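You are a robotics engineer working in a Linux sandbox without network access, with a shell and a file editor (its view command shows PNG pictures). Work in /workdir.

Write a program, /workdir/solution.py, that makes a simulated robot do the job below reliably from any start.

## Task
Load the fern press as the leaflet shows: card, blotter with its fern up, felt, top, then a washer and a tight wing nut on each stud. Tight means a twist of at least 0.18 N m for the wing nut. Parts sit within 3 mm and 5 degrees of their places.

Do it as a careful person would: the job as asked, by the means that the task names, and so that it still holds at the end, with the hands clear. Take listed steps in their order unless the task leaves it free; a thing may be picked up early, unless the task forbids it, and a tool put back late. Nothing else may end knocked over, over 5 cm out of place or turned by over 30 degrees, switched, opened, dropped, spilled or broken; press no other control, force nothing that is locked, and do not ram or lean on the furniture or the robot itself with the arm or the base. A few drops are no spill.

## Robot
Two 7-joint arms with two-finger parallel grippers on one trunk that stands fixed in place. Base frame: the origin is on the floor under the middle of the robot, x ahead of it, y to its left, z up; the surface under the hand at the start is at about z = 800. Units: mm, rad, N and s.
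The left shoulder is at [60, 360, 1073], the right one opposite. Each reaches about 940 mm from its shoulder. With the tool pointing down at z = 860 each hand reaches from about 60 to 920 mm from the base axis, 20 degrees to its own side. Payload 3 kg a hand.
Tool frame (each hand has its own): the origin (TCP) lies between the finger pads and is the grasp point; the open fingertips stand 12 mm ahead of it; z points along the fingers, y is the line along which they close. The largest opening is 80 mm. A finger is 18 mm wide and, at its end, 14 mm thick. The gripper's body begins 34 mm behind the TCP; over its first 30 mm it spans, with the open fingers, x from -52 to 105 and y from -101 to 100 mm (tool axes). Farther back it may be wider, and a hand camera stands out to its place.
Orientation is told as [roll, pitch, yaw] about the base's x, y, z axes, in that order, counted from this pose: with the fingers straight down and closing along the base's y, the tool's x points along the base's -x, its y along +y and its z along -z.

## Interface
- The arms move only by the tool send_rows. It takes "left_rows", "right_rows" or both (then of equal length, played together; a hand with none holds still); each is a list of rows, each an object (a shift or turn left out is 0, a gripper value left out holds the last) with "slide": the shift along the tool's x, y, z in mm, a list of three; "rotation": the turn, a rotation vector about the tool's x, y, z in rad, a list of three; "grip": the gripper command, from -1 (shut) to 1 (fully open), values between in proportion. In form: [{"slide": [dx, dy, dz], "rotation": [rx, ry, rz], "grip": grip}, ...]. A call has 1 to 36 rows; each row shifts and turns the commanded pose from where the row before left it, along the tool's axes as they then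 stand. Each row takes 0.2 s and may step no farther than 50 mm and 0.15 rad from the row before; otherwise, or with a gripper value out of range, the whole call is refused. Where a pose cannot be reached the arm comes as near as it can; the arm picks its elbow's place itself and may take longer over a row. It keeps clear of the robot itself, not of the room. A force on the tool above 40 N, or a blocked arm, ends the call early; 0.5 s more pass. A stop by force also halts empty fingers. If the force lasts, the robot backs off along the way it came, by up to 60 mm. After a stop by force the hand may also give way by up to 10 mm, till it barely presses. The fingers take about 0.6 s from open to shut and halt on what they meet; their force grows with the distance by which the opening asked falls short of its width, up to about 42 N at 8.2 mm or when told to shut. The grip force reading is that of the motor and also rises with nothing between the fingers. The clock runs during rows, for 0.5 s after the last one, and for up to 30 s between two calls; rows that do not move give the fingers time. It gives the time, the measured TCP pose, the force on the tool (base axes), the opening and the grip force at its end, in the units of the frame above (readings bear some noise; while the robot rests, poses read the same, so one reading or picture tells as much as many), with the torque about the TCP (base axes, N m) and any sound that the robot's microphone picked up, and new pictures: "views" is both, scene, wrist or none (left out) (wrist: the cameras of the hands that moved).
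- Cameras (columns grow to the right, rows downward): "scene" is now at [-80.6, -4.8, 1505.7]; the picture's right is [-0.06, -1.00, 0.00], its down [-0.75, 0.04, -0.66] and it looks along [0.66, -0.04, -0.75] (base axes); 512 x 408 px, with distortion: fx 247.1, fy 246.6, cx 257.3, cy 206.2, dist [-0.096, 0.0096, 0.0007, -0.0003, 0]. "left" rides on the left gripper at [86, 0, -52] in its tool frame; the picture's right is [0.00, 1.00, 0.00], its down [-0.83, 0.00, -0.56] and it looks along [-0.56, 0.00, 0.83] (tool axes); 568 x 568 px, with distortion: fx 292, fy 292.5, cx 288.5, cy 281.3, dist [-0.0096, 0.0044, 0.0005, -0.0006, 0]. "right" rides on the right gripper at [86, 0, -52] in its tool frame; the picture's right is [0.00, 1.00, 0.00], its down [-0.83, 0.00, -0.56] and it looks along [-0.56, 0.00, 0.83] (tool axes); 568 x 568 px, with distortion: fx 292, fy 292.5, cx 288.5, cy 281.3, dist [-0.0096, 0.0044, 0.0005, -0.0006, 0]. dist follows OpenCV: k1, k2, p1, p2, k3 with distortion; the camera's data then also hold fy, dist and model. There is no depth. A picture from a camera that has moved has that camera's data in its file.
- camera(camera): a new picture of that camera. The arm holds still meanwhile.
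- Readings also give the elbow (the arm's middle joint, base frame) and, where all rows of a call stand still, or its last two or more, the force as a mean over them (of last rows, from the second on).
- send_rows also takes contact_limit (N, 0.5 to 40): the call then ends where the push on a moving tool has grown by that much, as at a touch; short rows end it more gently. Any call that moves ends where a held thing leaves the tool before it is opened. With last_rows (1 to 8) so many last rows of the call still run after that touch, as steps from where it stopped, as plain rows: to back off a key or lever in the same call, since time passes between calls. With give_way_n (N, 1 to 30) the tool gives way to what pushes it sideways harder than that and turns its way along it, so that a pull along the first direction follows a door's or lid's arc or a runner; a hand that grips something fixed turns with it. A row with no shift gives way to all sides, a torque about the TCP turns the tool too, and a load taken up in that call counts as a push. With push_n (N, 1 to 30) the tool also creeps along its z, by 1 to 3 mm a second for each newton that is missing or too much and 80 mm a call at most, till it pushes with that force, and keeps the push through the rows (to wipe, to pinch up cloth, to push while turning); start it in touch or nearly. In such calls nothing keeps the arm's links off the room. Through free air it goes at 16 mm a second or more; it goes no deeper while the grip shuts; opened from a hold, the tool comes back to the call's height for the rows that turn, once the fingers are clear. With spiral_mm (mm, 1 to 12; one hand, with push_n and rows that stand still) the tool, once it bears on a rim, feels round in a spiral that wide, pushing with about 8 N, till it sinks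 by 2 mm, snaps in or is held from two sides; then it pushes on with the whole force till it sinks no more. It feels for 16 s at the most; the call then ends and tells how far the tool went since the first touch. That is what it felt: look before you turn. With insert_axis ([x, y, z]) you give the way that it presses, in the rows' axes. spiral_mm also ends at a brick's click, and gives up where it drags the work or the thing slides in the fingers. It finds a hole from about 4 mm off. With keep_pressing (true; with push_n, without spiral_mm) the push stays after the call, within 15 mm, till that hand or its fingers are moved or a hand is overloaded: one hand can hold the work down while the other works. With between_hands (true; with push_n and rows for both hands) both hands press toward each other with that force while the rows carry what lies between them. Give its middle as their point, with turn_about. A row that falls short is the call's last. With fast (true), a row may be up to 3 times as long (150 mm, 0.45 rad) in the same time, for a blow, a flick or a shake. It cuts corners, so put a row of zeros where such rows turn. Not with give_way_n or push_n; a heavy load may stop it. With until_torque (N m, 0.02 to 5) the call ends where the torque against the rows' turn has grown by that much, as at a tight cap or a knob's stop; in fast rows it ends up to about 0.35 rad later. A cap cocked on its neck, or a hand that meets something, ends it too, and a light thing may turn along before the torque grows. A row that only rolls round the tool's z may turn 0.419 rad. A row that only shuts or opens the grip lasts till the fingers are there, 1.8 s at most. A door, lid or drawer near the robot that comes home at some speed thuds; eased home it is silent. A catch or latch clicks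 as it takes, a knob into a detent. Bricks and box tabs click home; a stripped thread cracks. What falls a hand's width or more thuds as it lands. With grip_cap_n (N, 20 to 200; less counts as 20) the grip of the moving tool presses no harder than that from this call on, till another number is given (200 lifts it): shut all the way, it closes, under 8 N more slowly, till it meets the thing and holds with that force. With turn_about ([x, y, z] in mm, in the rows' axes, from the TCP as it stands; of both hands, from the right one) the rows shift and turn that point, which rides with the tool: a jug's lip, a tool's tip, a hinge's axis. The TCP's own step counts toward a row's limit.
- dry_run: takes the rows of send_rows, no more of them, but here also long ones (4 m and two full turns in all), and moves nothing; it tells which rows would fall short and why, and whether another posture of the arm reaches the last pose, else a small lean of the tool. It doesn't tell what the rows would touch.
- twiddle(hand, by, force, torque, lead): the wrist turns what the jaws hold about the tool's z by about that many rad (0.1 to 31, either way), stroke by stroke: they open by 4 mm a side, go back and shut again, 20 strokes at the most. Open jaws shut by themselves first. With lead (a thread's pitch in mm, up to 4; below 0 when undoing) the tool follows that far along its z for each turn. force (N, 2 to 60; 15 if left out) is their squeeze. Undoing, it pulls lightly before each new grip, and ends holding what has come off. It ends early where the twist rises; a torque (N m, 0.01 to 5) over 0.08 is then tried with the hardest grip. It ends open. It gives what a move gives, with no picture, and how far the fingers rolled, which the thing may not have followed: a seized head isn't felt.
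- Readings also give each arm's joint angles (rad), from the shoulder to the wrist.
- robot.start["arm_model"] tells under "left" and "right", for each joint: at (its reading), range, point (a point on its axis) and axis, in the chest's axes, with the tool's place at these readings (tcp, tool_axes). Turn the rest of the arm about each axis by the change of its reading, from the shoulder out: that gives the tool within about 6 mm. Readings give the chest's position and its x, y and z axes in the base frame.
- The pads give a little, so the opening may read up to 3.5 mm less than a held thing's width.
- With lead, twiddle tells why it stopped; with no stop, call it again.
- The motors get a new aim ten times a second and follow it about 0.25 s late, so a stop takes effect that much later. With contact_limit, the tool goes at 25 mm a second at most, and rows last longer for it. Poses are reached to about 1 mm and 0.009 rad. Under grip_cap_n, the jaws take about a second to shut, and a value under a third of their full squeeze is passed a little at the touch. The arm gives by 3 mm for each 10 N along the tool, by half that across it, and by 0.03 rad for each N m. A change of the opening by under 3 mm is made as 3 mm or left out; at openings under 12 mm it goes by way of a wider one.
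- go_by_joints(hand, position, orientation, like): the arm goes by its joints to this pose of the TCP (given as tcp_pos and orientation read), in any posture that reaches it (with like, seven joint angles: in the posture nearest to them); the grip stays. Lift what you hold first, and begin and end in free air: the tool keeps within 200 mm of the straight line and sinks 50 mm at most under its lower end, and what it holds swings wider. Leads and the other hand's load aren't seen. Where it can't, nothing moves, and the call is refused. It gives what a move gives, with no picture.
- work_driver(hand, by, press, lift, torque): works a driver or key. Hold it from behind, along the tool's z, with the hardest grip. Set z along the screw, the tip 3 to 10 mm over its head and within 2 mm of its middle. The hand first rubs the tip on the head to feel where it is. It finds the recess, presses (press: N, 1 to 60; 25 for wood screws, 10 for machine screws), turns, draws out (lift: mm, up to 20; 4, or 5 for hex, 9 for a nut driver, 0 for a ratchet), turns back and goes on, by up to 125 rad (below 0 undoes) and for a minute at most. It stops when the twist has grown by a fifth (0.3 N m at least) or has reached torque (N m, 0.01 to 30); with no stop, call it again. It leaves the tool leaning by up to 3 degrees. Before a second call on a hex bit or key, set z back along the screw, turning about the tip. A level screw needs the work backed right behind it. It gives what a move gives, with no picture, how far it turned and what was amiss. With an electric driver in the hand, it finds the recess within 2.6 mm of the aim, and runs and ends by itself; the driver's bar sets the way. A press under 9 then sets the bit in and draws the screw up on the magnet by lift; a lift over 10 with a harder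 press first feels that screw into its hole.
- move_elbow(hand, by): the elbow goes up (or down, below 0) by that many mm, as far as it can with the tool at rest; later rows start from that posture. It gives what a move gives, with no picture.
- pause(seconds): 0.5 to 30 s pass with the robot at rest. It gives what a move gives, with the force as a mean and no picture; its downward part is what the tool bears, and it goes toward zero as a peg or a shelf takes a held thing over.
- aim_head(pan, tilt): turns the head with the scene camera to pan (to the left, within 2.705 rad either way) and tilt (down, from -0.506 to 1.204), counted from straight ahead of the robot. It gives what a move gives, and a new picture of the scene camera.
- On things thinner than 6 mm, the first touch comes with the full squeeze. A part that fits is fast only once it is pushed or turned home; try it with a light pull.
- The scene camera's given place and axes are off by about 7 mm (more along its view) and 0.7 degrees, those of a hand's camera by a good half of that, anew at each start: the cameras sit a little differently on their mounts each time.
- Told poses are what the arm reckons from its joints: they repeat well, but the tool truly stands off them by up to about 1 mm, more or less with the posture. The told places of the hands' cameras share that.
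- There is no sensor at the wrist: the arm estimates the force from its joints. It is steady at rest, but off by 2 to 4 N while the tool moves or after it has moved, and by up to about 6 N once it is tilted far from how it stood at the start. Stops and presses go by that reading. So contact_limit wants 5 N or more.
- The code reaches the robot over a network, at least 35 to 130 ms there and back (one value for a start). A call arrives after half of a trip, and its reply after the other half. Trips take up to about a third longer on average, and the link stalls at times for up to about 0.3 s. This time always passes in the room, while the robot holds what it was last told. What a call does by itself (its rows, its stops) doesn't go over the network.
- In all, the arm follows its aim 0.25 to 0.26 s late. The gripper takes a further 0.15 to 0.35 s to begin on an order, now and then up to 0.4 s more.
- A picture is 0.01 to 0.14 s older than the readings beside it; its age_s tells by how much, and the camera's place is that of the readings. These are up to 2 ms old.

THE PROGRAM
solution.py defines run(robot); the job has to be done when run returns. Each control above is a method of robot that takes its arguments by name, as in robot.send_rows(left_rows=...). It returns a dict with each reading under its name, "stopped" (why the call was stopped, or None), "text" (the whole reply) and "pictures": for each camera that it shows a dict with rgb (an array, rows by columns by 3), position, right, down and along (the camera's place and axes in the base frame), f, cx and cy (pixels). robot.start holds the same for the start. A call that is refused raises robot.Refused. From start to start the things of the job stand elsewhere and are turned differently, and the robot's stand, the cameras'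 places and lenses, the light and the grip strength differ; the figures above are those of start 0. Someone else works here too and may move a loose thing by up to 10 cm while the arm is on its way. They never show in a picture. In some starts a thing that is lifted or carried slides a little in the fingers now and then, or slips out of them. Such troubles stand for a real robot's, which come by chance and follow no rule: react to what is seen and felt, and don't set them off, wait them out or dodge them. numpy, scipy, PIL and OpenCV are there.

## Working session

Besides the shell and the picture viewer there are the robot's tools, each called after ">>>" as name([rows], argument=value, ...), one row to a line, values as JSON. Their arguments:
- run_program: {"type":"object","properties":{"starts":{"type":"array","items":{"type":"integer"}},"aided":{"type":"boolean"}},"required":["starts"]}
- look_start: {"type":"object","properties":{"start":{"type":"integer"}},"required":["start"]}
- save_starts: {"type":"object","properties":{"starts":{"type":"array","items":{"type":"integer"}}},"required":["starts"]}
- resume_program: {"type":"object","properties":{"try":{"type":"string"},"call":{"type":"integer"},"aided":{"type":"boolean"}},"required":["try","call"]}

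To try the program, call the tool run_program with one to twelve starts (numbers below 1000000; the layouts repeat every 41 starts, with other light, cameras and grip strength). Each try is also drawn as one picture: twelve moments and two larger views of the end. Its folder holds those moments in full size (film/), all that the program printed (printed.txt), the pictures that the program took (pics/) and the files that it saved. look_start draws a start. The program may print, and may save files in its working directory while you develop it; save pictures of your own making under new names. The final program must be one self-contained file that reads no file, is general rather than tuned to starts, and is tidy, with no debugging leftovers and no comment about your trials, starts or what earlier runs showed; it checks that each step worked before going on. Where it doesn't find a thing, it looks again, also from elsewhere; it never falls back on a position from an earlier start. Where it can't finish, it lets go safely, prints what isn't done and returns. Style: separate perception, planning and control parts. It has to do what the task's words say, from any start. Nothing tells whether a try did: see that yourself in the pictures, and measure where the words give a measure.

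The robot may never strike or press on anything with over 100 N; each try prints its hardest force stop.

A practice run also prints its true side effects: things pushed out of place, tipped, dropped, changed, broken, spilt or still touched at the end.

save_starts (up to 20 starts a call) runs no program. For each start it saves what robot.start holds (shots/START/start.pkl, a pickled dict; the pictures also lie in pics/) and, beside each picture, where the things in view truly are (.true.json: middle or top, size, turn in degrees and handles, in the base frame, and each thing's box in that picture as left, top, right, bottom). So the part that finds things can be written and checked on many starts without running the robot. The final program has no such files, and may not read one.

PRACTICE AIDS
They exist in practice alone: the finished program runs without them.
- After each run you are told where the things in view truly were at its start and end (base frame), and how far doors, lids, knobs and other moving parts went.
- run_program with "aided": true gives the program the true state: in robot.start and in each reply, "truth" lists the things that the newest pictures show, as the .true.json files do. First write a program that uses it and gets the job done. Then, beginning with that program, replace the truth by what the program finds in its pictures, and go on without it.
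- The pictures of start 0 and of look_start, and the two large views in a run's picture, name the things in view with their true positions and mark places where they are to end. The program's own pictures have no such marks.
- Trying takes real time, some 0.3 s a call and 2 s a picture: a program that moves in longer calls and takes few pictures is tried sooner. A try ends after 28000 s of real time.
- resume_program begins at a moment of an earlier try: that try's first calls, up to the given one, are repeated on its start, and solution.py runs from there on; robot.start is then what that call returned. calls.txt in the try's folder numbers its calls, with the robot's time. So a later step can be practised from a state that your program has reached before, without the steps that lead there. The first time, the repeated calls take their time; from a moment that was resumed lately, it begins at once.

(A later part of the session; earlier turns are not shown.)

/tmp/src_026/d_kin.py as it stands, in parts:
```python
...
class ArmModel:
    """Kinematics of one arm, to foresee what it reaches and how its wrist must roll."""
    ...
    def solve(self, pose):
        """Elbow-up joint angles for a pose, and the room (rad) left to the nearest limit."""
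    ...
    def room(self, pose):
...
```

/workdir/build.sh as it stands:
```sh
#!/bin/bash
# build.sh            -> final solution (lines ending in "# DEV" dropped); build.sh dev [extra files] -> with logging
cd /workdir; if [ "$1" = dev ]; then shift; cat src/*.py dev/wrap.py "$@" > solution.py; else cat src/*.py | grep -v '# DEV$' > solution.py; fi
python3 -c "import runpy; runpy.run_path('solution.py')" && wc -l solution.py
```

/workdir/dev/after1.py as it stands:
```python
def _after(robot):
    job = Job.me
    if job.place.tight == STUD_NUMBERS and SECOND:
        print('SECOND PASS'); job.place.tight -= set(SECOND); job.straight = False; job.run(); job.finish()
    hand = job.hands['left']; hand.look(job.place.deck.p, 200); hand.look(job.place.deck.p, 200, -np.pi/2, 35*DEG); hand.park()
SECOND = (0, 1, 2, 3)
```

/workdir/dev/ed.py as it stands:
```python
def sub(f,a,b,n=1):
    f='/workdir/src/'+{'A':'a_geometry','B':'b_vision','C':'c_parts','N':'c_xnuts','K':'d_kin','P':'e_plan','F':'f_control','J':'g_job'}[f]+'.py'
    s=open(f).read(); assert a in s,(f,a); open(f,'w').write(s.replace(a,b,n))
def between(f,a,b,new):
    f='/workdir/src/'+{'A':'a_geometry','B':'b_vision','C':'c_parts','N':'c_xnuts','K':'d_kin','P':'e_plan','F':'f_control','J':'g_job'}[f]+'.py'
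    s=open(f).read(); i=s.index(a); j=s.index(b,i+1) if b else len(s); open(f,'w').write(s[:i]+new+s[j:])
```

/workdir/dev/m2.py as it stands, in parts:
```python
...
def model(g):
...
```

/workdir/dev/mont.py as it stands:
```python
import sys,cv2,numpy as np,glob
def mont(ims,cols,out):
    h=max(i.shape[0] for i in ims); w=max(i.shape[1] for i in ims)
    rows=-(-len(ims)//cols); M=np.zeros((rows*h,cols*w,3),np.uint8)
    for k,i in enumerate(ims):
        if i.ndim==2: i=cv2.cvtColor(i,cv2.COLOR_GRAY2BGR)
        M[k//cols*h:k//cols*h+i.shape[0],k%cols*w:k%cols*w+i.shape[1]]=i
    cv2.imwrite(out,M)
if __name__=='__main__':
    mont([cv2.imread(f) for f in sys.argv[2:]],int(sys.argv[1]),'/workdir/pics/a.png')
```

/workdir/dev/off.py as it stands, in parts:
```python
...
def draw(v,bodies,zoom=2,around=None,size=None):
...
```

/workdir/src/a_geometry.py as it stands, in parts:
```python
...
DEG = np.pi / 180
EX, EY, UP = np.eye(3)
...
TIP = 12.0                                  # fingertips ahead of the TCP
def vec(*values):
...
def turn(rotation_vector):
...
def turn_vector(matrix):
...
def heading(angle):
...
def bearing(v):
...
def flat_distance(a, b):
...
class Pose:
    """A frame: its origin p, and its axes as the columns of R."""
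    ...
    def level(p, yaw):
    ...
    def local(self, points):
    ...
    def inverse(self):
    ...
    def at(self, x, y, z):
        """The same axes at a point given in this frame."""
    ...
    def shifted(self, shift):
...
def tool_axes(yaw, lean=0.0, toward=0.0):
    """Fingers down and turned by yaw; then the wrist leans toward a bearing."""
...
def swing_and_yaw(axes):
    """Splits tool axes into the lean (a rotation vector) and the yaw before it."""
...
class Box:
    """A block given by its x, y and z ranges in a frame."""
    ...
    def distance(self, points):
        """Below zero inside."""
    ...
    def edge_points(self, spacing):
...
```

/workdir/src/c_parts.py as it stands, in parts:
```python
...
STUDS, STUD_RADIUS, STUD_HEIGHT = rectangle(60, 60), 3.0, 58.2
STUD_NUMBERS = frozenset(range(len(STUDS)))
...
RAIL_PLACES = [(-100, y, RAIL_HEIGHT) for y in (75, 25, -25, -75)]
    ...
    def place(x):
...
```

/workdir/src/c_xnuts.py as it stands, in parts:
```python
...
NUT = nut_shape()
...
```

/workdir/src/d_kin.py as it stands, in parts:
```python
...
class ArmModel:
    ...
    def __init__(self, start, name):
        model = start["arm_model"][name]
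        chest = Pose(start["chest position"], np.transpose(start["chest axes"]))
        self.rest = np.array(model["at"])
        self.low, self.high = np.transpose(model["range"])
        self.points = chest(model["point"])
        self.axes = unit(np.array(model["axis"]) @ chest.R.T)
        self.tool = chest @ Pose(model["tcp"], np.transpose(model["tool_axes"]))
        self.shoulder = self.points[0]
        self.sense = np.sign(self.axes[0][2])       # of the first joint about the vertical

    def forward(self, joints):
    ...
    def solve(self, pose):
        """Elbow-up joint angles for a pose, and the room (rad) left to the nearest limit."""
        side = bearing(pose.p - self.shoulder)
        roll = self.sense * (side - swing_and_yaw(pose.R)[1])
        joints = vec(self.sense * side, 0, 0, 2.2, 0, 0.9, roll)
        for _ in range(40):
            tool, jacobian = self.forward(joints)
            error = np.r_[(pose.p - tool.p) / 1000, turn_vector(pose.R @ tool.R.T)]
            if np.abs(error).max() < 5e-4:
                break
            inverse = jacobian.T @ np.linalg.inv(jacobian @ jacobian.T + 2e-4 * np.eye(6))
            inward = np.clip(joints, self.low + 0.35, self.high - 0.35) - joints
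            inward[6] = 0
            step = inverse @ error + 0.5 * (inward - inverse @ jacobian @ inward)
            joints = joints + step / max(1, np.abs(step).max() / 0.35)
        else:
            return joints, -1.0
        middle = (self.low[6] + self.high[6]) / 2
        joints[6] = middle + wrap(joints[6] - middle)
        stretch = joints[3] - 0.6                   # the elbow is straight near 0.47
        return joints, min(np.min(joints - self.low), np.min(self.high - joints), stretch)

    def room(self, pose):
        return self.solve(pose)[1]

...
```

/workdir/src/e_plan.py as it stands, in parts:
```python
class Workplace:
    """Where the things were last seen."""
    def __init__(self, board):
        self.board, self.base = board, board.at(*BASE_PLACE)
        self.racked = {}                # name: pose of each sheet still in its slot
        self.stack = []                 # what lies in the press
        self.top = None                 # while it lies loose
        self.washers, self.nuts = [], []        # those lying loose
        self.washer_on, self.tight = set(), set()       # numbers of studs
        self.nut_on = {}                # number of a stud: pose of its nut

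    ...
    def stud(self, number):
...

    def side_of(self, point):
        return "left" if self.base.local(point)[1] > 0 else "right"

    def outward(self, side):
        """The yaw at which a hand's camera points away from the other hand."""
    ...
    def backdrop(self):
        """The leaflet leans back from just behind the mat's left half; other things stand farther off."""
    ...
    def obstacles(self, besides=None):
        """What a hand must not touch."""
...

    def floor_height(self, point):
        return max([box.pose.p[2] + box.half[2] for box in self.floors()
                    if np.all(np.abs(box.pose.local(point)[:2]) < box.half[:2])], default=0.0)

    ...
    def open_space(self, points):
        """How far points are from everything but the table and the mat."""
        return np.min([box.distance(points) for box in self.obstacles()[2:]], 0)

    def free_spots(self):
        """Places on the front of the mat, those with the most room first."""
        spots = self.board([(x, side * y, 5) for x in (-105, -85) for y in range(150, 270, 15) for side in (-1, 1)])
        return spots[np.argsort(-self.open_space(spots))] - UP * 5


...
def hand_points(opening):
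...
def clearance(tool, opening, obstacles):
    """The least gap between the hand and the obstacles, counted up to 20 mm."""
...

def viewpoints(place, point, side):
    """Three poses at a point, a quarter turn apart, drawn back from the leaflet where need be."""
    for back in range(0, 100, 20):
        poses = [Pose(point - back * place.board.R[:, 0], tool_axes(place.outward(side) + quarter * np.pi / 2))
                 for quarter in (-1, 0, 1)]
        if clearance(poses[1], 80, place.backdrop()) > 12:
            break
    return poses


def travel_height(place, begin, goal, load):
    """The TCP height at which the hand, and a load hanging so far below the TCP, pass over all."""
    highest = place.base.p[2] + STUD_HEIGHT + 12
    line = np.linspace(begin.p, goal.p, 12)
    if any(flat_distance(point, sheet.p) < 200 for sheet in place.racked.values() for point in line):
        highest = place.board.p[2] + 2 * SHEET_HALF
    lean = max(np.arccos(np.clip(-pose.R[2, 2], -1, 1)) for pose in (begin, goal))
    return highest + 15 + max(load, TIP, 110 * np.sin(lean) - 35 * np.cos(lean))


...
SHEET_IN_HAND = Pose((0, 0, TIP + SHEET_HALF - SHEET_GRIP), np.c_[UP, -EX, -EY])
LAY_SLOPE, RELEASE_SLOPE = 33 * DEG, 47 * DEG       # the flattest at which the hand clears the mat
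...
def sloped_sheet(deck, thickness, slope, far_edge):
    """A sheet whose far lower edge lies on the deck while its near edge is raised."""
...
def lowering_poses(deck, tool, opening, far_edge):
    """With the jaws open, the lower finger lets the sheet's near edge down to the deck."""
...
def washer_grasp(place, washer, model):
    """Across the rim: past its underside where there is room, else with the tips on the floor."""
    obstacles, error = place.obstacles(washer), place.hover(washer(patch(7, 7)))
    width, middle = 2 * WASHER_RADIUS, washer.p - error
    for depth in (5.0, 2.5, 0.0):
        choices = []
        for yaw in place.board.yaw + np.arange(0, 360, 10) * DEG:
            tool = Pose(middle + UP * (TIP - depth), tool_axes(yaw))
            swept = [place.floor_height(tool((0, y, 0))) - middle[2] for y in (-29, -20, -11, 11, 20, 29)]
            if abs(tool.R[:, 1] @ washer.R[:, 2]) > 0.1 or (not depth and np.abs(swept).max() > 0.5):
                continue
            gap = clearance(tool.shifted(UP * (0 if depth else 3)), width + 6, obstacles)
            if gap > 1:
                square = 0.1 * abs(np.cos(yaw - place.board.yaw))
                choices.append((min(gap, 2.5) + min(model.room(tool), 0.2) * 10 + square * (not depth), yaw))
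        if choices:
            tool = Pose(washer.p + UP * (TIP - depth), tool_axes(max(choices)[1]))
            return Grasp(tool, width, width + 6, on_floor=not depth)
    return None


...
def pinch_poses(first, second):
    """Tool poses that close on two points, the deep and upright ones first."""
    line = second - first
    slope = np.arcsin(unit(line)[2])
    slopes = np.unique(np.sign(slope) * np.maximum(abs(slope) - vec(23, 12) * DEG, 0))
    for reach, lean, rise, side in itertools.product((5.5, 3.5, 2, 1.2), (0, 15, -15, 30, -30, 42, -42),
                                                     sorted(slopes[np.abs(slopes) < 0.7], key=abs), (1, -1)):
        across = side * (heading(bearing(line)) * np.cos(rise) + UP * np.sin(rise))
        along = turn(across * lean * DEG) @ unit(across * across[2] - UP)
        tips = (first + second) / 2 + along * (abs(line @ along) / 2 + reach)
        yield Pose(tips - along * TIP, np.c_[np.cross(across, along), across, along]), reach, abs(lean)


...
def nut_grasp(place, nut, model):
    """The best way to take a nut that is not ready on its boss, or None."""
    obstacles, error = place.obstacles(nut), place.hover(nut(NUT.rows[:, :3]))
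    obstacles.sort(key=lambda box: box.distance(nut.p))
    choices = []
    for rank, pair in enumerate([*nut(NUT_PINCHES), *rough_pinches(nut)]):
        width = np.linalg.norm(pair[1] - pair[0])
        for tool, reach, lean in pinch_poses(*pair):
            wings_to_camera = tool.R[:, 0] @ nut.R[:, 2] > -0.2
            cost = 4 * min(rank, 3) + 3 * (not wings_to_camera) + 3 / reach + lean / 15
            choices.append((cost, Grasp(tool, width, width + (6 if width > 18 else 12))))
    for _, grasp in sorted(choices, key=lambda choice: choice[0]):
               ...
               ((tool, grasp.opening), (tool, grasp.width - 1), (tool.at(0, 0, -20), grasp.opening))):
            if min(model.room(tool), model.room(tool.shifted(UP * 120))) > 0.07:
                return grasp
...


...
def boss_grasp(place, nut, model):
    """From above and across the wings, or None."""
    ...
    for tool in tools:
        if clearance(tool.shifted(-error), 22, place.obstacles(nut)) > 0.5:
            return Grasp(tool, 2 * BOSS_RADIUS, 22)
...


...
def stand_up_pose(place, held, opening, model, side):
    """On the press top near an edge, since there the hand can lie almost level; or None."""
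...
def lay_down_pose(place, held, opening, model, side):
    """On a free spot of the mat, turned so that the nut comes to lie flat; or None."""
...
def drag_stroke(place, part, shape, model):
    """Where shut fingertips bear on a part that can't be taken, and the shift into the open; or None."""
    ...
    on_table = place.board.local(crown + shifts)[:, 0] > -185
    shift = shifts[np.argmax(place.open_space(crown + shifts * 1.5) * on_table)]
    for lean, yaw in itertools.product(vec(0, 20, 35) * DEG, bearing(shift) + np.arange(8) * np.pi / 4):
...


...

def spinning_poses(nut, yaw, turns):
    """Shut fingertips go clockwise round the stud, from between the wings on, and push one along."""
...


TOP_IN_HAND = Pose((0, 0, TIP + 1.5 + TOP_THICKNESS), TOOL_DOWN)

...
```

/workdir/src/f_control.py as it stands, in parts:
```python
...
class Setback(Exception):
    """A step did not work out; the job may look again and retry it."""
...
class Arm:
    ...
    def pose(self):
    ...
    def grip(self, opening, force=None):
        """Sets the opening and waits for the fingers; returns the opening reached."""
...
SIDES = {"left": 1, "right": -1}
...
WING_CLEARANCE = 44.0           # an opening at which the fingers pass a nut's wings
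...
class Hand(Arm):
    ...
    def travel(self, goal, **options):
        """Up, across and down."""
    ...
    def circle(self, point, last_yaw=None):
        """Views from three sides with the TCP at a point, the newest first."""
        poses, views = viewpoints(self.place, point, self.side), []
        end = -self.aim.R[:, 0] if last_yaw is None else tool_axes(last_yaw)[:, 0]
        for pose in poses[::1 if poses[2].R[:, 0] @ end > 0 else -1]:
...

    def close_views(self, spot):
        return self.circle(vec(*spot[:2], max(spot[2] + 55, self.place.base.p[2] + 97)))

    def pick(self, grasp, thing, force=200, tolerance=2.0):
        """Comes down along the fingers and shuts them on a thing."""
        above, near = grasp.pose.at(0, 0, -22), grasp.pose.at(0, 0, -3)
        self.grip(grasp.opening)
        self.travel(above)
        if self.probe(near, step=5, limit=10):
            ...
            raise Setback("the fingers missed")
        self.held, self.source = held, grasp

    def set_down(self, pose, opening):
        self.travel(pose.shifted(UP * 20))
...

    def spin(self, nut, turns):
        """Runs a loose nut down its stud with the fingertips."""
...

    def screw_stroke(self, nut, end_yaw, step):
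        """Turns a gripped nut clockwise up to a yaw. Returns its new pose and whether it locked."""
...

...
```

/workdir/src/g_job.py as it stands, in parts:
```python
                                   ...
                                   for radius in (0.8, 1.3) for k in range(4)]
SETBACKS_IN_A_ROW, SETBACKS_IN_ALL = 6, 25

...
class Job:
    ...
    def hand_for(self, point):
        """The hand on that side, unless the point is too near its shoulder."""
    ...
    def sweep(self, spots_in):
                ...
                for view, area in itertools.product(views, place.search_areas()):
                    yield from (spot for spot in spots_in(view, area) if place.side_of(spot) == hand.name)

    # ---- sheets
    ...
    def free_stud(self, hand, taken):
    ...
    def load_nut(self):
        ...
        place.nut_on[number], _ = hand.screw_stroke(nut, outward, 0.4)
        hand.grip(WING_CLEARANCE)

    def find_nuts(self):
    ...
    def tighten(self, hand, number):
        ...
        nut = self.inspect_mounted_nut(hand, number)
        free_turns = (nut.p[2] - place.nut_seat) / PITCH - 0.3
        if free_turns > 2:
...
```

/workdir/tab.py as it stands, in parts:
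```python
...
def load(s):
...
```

```bash
cd /workdir; sed -n '338,358p' runs/027_start37/calls.txt | tr '\n' ';'; ls runs/027_start37/film; cat > /tmp/a.py <<'E'
import sys; sys.path.insert(0,'/workdir/dev'); from off import *
R=Run('027_start37')
for i in (85,87,88,90): r=R.L[i]['read']; print(i,r['right_tcp_pos'],r['right_ft_force'],r['left_tcp_pos'])
out([cv2.resize(draw(R[i],[],1),(480,480)) for i in (85,86,87,88,89,90)],3)
p=R.place(96); st=pickle.load(open(f'/workdir/shots/37/start.pkl','rb')); M={h:ArmModel(st,h) for h in SIDES}
for n in p.nuts:
    for h in SIDES:
        g=nut_grasp(p,n,M[h])
        if g: s,y=swing_and_yaw(g.pose.R); print(h,n.p,g.pose.p,'z',g.pose.R[:,2],'yaw',y/DEG,g.width,M[h].solve(g.pose))
E
python3 /tmp/a.py
```

```text
338 549.2 s send_rows;339 551.4 s send_rows;340 553.9 s send_rows;341 558.4 s send_rows;342 558.5 s camera;343 560.5 s send_rows;344 560.5 s camera;345 562.5 s send_rows;346 562.5 s camera;347 564.5 s send_rows;348 566.4 s send_rows;349 567.6 s send_rows;350 575.4 s send_rows;351 582.3 s send_rows;352 584.5 s send_rows;353 584.5 s camera;354 586.5 s send_rows;355 586.5 s camera;356 588.5 s send_rows;357 588.6 s camera;358 593.2 s send_rows;00_0s.png
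01_20s.png
02_67s.png
03_95s.png
04_124s.png
05_181s.png
06_230s.png
07_323s.png
08_401s.png
09_496s.png
10_684s.png
11_735s.png
85 [474.5, -221.0, 863.6] [0.9, -1.6, 13.8] [531.4, -89.8, 917.8]
87 [474.6, -221.1, 863.6] [1.1, -1.4, 13.1] [535.9, -88.5, 919.0]
88 [474.7, -221.5, 845.7] [1.8, -0.3, 1.4] [536.5, -88.8, 920.0]
90 [474.7, -221.3, 845.8] [2.0, -1.1, 2.2] [535.4, -88.6, 919.3]
left [ 310.83 -292.7   815.29] [ 299.92 -298.8   821.74] z [ 0.  0. -1.] yaw 29.23314655233901 33.99999999999996 (array([ 1.22,  0.78,  0.  ,  1.56, -0.  ,  0.79,  1.73]), np.float64(0.3452554217752941))
right [ 310.83 -292.7   815.29] [ 304.28 -296.36  823.9 ] z [-0.44 -0.24 -0.87] yaw 29.233146552339004 33.99999999999996 (array([ 0.27,  0.  ,  0.04,  2.83, -0.14,  0.82, -0.08]), np.float64(0.20331332981225003))
left [ 264.63 -203.57  806.07] [ 266.76 -201.12  815.17] z [ 0.5  -0.   -0.87] yaw 180.0 32.65021257148808 (array([ 1.45,  0.55, -0.17,  2.06, -0.85,  0.57, -1.1 ]), np.float64(0.9784456084114872))
```

View /workdir/pics/a.png

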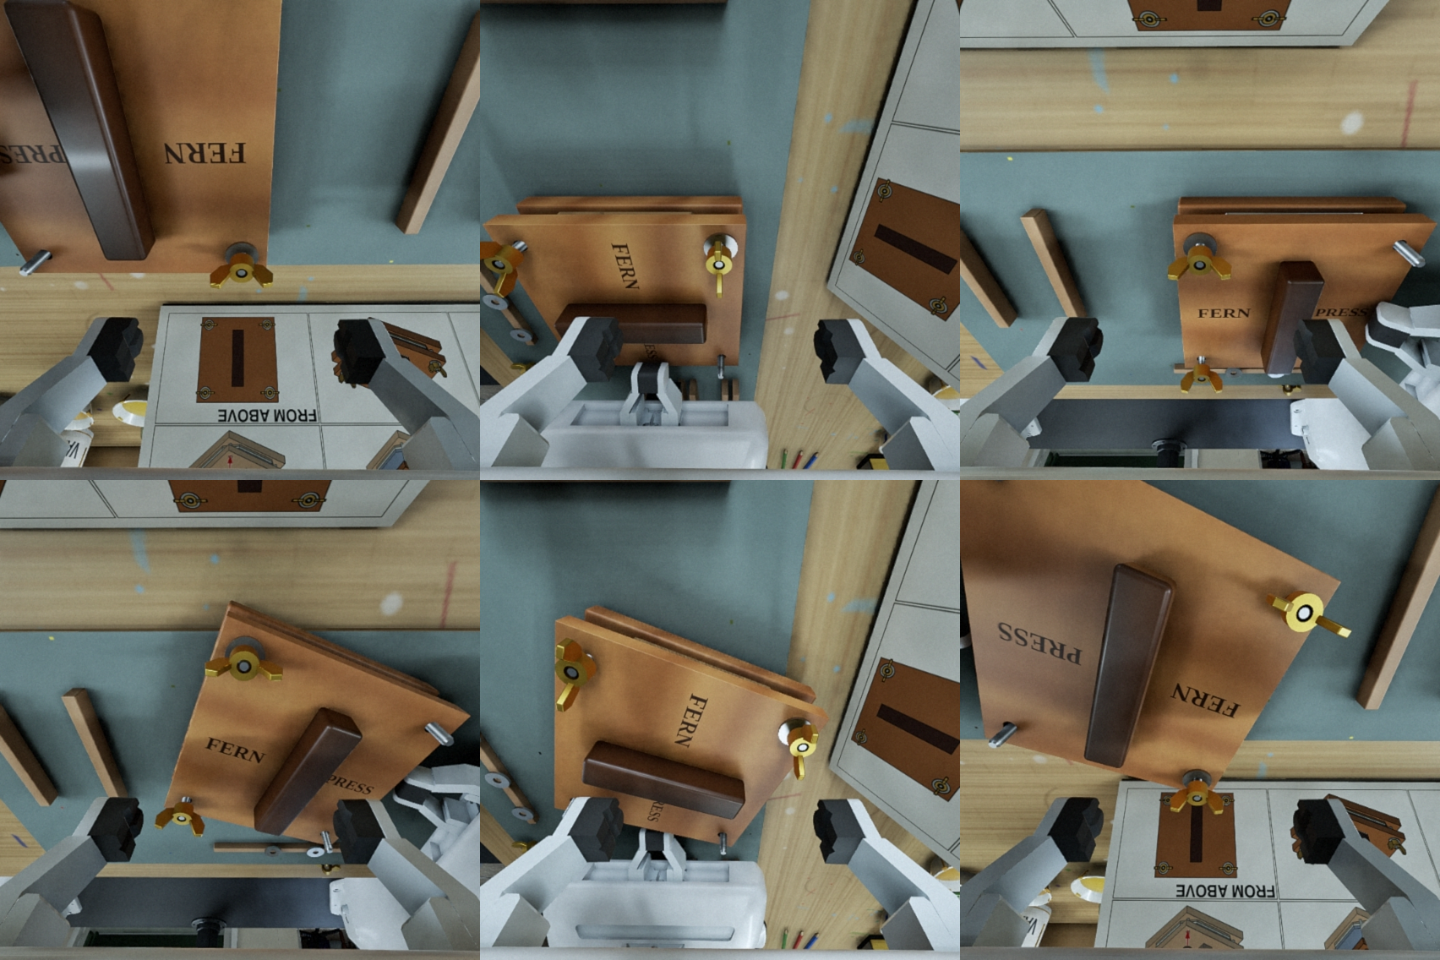

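```bash
cd /workdir; grep -B1 go_by runs/027_start37/calls.txt | tr '\n' ' '; echo
cat > /tmp/e.py <<'E'
import sys; sys.path.insert(0,'/workdir/dev')
from ed import *
between('P','def spinning_poses(','TOP_IN_HAND','')
between('F','    def spin(','    def screw_stroke','')
between('J','        free_turns = ','        hand.grip(WING_CLEARANCE)\n        hand.travel(stroke','')
sub('K','''        self.shoulder = self.points[0]
''','''        self.shoulder = self.points[0]
        self.other_shoulder = chest(np.multiply(model["point"][0], (1, -1, 1)))
''')
sub('K','''        return joints, min(np.min(joints - self.low), np.min(self.high - joints), stretch)''',
'''        apart = min(flat_distance(pose((0, 0, -back)), self.other_shoulder) for back in (0, 210))
        return joints, min(np.min(joints - self.low), np.min(self.high - joints), stretch, (apart - 200) / 300)''')
sub('P','''        self.nut_on = {} ''','''        self.failed_grasps = []         # poses of the tool
        self.nut_on = {} ''')
sub('P','''    def side_of(self, point):''','''    def failures(self, tool):
        """How often a grasp like this one has failed."""
        return sum(np.linalg.norm(tool.p - old.p) < 8 and np.linalg.norm(turn_vector(tool.R.T @ old.R)) < 0.2
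                   for old in self.failed_grasps)

    def side_of(self, point):''')
sub('P','''            if gap > 1:
                square''','''            if gap > 1 and place.failures(tool) < 2:
                square''')
sub('P','120))) > 0.07:','120))) > 0.07 and not place.failures(tool):')
sub('P','place.obstacles(nut)) > 0.5:','place.obstacles(nut)) > 0.5 and place.failures(tool) < 2:')
sub('F','''        self.grip(grasp.opening)
        self.travel(above)''','''        self.place.failed_grasps.append(grasp.pose)         # till it has worked
        self.grip(grasp.opening)
        self.travel(above)''')
sub('F','''        self.held, self.source = held, grasp
''','''        self.held, self.source = held, grasp
        self.place.failed_grasps.pop()
''')
E
python3 /tmp/e.py; cat > dev/p1.py <<'E'
from off import *
import tab
for s in (list(map(int,sys.argv[1:])) or range(41)):
    T=tab.load(s); c=[t for t in T if t['name']=='fern blotter'][0]['centre']; B=Pose((c[0]-5,c[1]+215,809.3))
    st=pickle.load(open(f'/workdir/shots/{s}/start.pkl','rb')); M={h:ArmModel(st,h) for h in SIDES}
    p=Workplace(B); p.stack=['card','blotter','felt','top']; p.washers=[B.at(*a) for a in RAIL_PLACES]
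    def hf(q):
        h=p.side_of(q); return h if M[h].room(Pose(q+UP*40,tool_axes(p.outward(SIDES[h]))))>.11 else [k for k in SIDES if k!=h][0]
    def nut(t,roll=0):
        x=heading(t['yaw']*DEG); z=UP if t['tilt']==0 else heading((t['yaw']-90)*DEG)
        return Pose(t['centre'],turn(z*roll*DEG)@np.c_[x,np.cross(z,x),z]).at(0,0,-9.5)
    N=[t for t in T if t['name']=='wing nut']; p.nuts=[nut(t) for t in N]; o=[]; t0=time.time()
    for w in p.washers:
        g=washer_grasp(p,w,M[hf(w.p)])
        if not g or M[hf(w.p)].room(g.pose)<.1: o.append('WASHER')
    p.washers=[]; p.nut_on={k:Pose.level(p.stud(k)((0,0,50)),np.pi/2) for k in range(4)}
    for k,t in enumerate(N):
        h=hf(vec(*t['centre'])); r='' if h==p.side_of(t['centre']) else 'x'
        for roll in ((0,18,-18) if t['tilt'] else (0,)):
            p.nuts[k]=n=nut(t,roll)
            if not t['tilt']: r+='B' if boss_grasp(p,n,M[h]) else 'NOBOSS'; continue
            g=nut_grasp(p,n,M[h])
            if not g: r+='D' if drag_stroke(p,n,NUT,M[h]) else 'X'; continue
            held=g.pose.inverse()@n; u=stand_up_pose(p,held,g.opening,M[h],SIDES[h])
            r+='S' if u else 'l' if lay_down_pose(p,held,g.opening,M[h],SIDES[h]) else '?'
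        if set(r)-set('SBl'): o.append(f"{r}@{B.local(t['centre']).astype(int)}t{t['tilt']}")
    if o: print(s,*o,f'{time.time()-t0:.0f}s')
E
python3 dev/p1.py
```

```text
12 27.8 s send_rows 13 31.7 s go_by_joints -- 116 200.8 s send_rows 117 204.2 s go_by_joints -- 154 270.2 s send_rows 155 275.1 s go_by_joints -- 364 605.5 s send_rows 365 610.7 s go_by_joints -- 394 662.3 s send_rows 395 667.0 s go_by_joints -- 417 710.8 s send_rows 418 716.2 s go_by_joints -- 423 729.8 s send_rows 424 734.7 s go_by_joints 
2 xB@[-100  260    8]t0 xlll@[-159   -5   -2]t85 xDDD@[-156 -146   -1]t81 3s
3 xB@[-100  260    8]t0 xSll@[-157  137    0]t104 xSSS@[-136 -163    6]t90 2s
6 xB@[-100  260    8]t0 xSSS@[-124 -218    6]t90 2s
8 xSSS@[-127 -142    6]t90 2s
16 xlll@[-158 -322   -2]t90 2s
18 xSSS@[-129 -205    6]t90 2s
22 xlll@[-160 -133   -2]t86 1s
28 xSSS@[-139 -156    6]t90 2s
30 xSlS@[-147 -181    3]t138 xSSS@[ -89 -229    6]t90 2s
32 xB@[-100  260    8]t0 xSSS@[-126 -198    6]t90 xlll@[-151 -328   -2]t90 4s
33 xlDl@[-157 -198   -2]t85 2s
34 llD@[-156  110   -1]t81 2s
35 xlll@[-145 -259    6]t90 2s
36 lDl@[-158  119   -1]t91 2s
37 xSSS@[-158  -52   -2]t87 xSSS@[-129 -148    6]t90 2s
38 xB@[-100  260    8]t0 xSSS@[-126 -163    6]t90 1s
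39 DDD@[ 42 101   6]t90 DDD@[-6 97  6]t90 4s
40 xB@[-100  260    8]t0 2s
```

```bash
cd /workdir; cat > /tmp/e.py <<'E'
import sys; sys.path.insert(0,'/workdir/dev')
from ed import *
between('K','        apart = min(','    def room','''        apart = flat_distance(pose(hand_points(40)).T, self.other_shoulder).min()
        return joints, min(np.min(joints - self.low), np.min(self.high - joints), stretch, (apart - 122) / 300)

''')
between('P','def viewpoints(','def travel_height','''def viewpoints(place, model, point, side):
    """Three poses at a point, a quarter turn apart, moved off the leaflet or a shoulder where need be."""
    for shift in (0, -20, 20, -40, 40, -60, 60, -80):
        poses = [Pose(point + shift * place.board.R[:, 0], tool_axes(place.outward(side) + quarter * np.pi / 2))
                 for quarter in (-1, 0, 1)]
        if clearance(poses[1], 80, place.backdrop()) > 12 and min(map(model.room, poses)) > 0.07:
            return poses
    return None


''')
sub('F','''viewpoints(self.place, point, self.side), []
''','''viewpoints(self.place, self.model, point, self.side), []
        if poses is None:
            raise Setback("there is no room to look there")
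''')
between('P','        """How far points are from everything but','    def free_spots','''        """How far points at one height are from everything that rises above them."""
        return np.min([box.distance(points) for box in self.obstacles()
                       if box.edge_points(1000)[:, 2].max() > points[0, 2]], 0)

''')
sub('P','''(x, side * y, 5) for x''','''(x, side * y, 1) for x''')
sub('P','''self.open_space(spots))] - UP * 5''','''self.open_space(spots))] - UP''')
sub('P','''place.open_space(crown + shifts * 1.5)''','''place.open_space(points.mean(0) + UP + 1.5 * shifts)''')
between('P','''    for reach, lean, rise, side in itertools''','''        across = side''','''    for reach, lean, aside, rise, side in itertools.product(
            (5.5, 3.5, 2, 1.2), (0, 15, -15, 30, -30, 42, -42), (0, -5, 5),
            sorted(slopes[np.abs(slopes) < 0.7], key=abs), (1, -1)):
''')
sub('P','''        yield Pose(tips - along * TIP, np.c_[np.cross(across, along), across, along]), reach, abs(lean)''',
'''        tool = Pose(tips, np.c_[np.cross(across, along), across, along]).at(aside, 0, -TIP)
        yield tool, 3 / reach + abs(lean) / 15 + abs(aside) / 2''')
sub('P','"""Tool poses that close on two points, the deep and upright ones first."""','"""Tool poses that close on two points, each with a cost for being shallow, leaning or off centre."""')
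sub('P','for tool, reach, lean in pinch_poses(*pair):','for tool, cost in pinch_poses(*pair):')
sub('P','cost = 4 * min(rank, 3) + 3 * (not wings_to_camera) + 3 / reach + lean / 15','cost += 4 * min(rank, 3) + 3 * (not wings_to_camera)')
sub('J','''                    yield from (spot for spot in spots_in(view, area) if place.side_of(spot) == hand.name)''',
'''                    yield from (spot for spot in spots_in(view, area)
                                if place.side_of(spot) == hand.name and self.hand_for(spot).can_inspect(spot))''')
between('F','    def close_views(','    def pick(','''    def can_inspect(self, spot):
        return bool(viewpoints(self.place, self.model, self.place.over(spot), self.side))

    def close_views(self, spot):
        return self.circle(self.place.over(spot))

''')
sub('P','''    def floor_height(''','''    def over(self, spot):
        """Where the TCP stands to look closely at a spot."""
        return vec(*spot[:2], max(spot[2] + 55, self.base.p[2] + 97))

    def floor_height(''')
sub('J','SETBACKS_IN_ALL = 6, 25','SETBACKS_IN_ALL = 7, 25')
E
python3 /tmp/e.py; python3 dev/p1.py 2 3 16 22 30 32 33 34 35 36 37 39; cat > /tmp/a.py <<'E'
import sys; sys.path.insert(0,'/workdir/dev'); from off import *
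import tab
for s in range(41):
    T=tab.load(s); c=[t for t in T if t['name']=='fern blotter'][0]['centre']; B=Pose((c[0]-5,c[1]+215,809.3))
    st=pickle.load(open(f'/workdir/shots/{s}/start.pkl','rb')); M={h:ArmModel(st,h) for h in SIDES}
    p=Workplace(B); o=[]
    def hf(q):
        h=p.side_of(q); return h if M[h].room(Pose(q+UP*40,tool_axes(p.outward(SIDES[h]))))>.11 else [k for k in SIDES if k!=h][0]
    N=[t for t in T if t['name']=='wing nut']
    g=sloped_sheet(p.deck,4,LAY_SLOPE,65.3)@SHEET_IN_HAND.inverse(); g2=g.at(0,-24,0); L=lowering_poses(p.deck,g2,80,65.3)
    for t in N:
        ob=[Box(Pose(t['centre']),(-15,15),(-15,15),(-7,7.5))]
        cl=min([clearance(g,4,ob),clearance(g2,80,ob)]+[clearance(q,80,ob) for q in L]+[clearance(L[-1].shifted(-EX*d),80,ob) for d in (17,34)])
        if cl<8: o.append(f"lay{B.local(t['centre']).astype(int)}:{cl:.0f}")
    p.stack=['card','blotter','felt','top']
    for q in [vec(*t['centre']) for t in N]+[B(a) for a in RAIL_PLACES]+[B((150,-235,7))]:
        h=hf(q); v=viewpoints(p,M[h],p.over(q),SIDES[h])
        if not v or flat_distance(v[0].p,q)>1: o.append(f"v{B.local(q).astype(int)}{v and round(v[0].p[0]-q[0])}")
    for h in SIDES:
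        for k in range(4):
            q=p.stud(k)((0,0,88)); v=viewpoints(p,M[h],q,SIDES[h])
            if not v or flat_distance(v[0].p,q)>1: o.append(f"stud{k}{h}{v and round(v[0].p[0]-q[0])}")
    if o: print(s,*o)
E
python3 /tmp/a.py
```

```text
2 xB@[-100  260    8]t0 xlll@[-159   -5   -2]t85 xlll@[-156 -146   -1]t81 3s
3 xB@[-100  260    8]t0 xSll@[-157  137    0]t104 xSSS@[-136 -163    6]t90 3s
16 xlll@[-158 -322   -2]t90 4s
22 xlll@[-160 -133   -2]t86 2s
30 xSlS@[-147 -181    3]t138 xSSS@[ -89 -229    6]t90 3s
32 xB@[-100  260    8]t0 xSSS@[-126 -198    6]t90 xlll@[-151 -328   -2]t90 5s
33 xlll@[-157 -198   -2]t85 3s
35 xlll@[-145 -259    6]t90 3s
37 xSSS@[-158  -52   -2]t87 xSll@[-129 -148    6]t90 4s
39 DDD@[ 42 101   6]t90 9s
2 v[-156 -146   -1]20
9 stud1left-20
10 stud1left-20
23 stud1left-20
32 v[-151 -328   -2]40
37 v[-129 -148    6]20
39 stud1left-80
```

```bash
cd /workdir; cat > /tmp/e.py <<'E'
import sys; sys.path.insert(0,'/workdir/dev')
from ed import *
between('J','    def free_stud(','    def pinpoint_stud','''    def free_stud(self, hand, taken):
        """The first one round the front of the press from the far corner on the hand's side."""
        return min(STUD_NUMBERS - set(taken), key=lambda number: hand.side * bearing(STUDS[number]) % (2 * np.pi))

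''')
E
python3 /tmp/e.py; sed -i 's/^SECOND = .*/SECOND = (2, 3)/' dev/after1.py; ./build.sh dev dev/after1.py; sed -n '/def tighten(self/,/def straighten/p' src/g_job.py
```

```text
2093 solution.py
    def tighten(self, hand, number):
        """Runs a nut down till it locks on its washer, and again from a fresh grip."""
        place, outward = self.place, self.place.outward(hand.side)
        nut = self.inspect_mounted_nut(hand, number)
        hand.grip(WING_CLEARANCE)
        hand.travel(stroke_grasp(nut, outward).shifted(UP * 5))
        locked = False
        for _ in range(28):
            before = nut
            hand.regrip(nut)
            step = 0.06 if locked else 0.15 if nut.p[2] < place.nut_seat + 0.5 else 0.4
            nut, locked = hand.screw_stroke(nut, outward - np.pi / 2, step)
            if locked and abs(wrap(nut.yaw - before.yaw, np.pi)) < 15 * DEG and step < 0.1:
                break
        hand.grip(WING_CLEARANCE)
        if not locked or nut.p[2] > place.nut_seat + 1.5:
            raise Setback("the nut does not get tight on its washer")

    def straighten_press(self):
```

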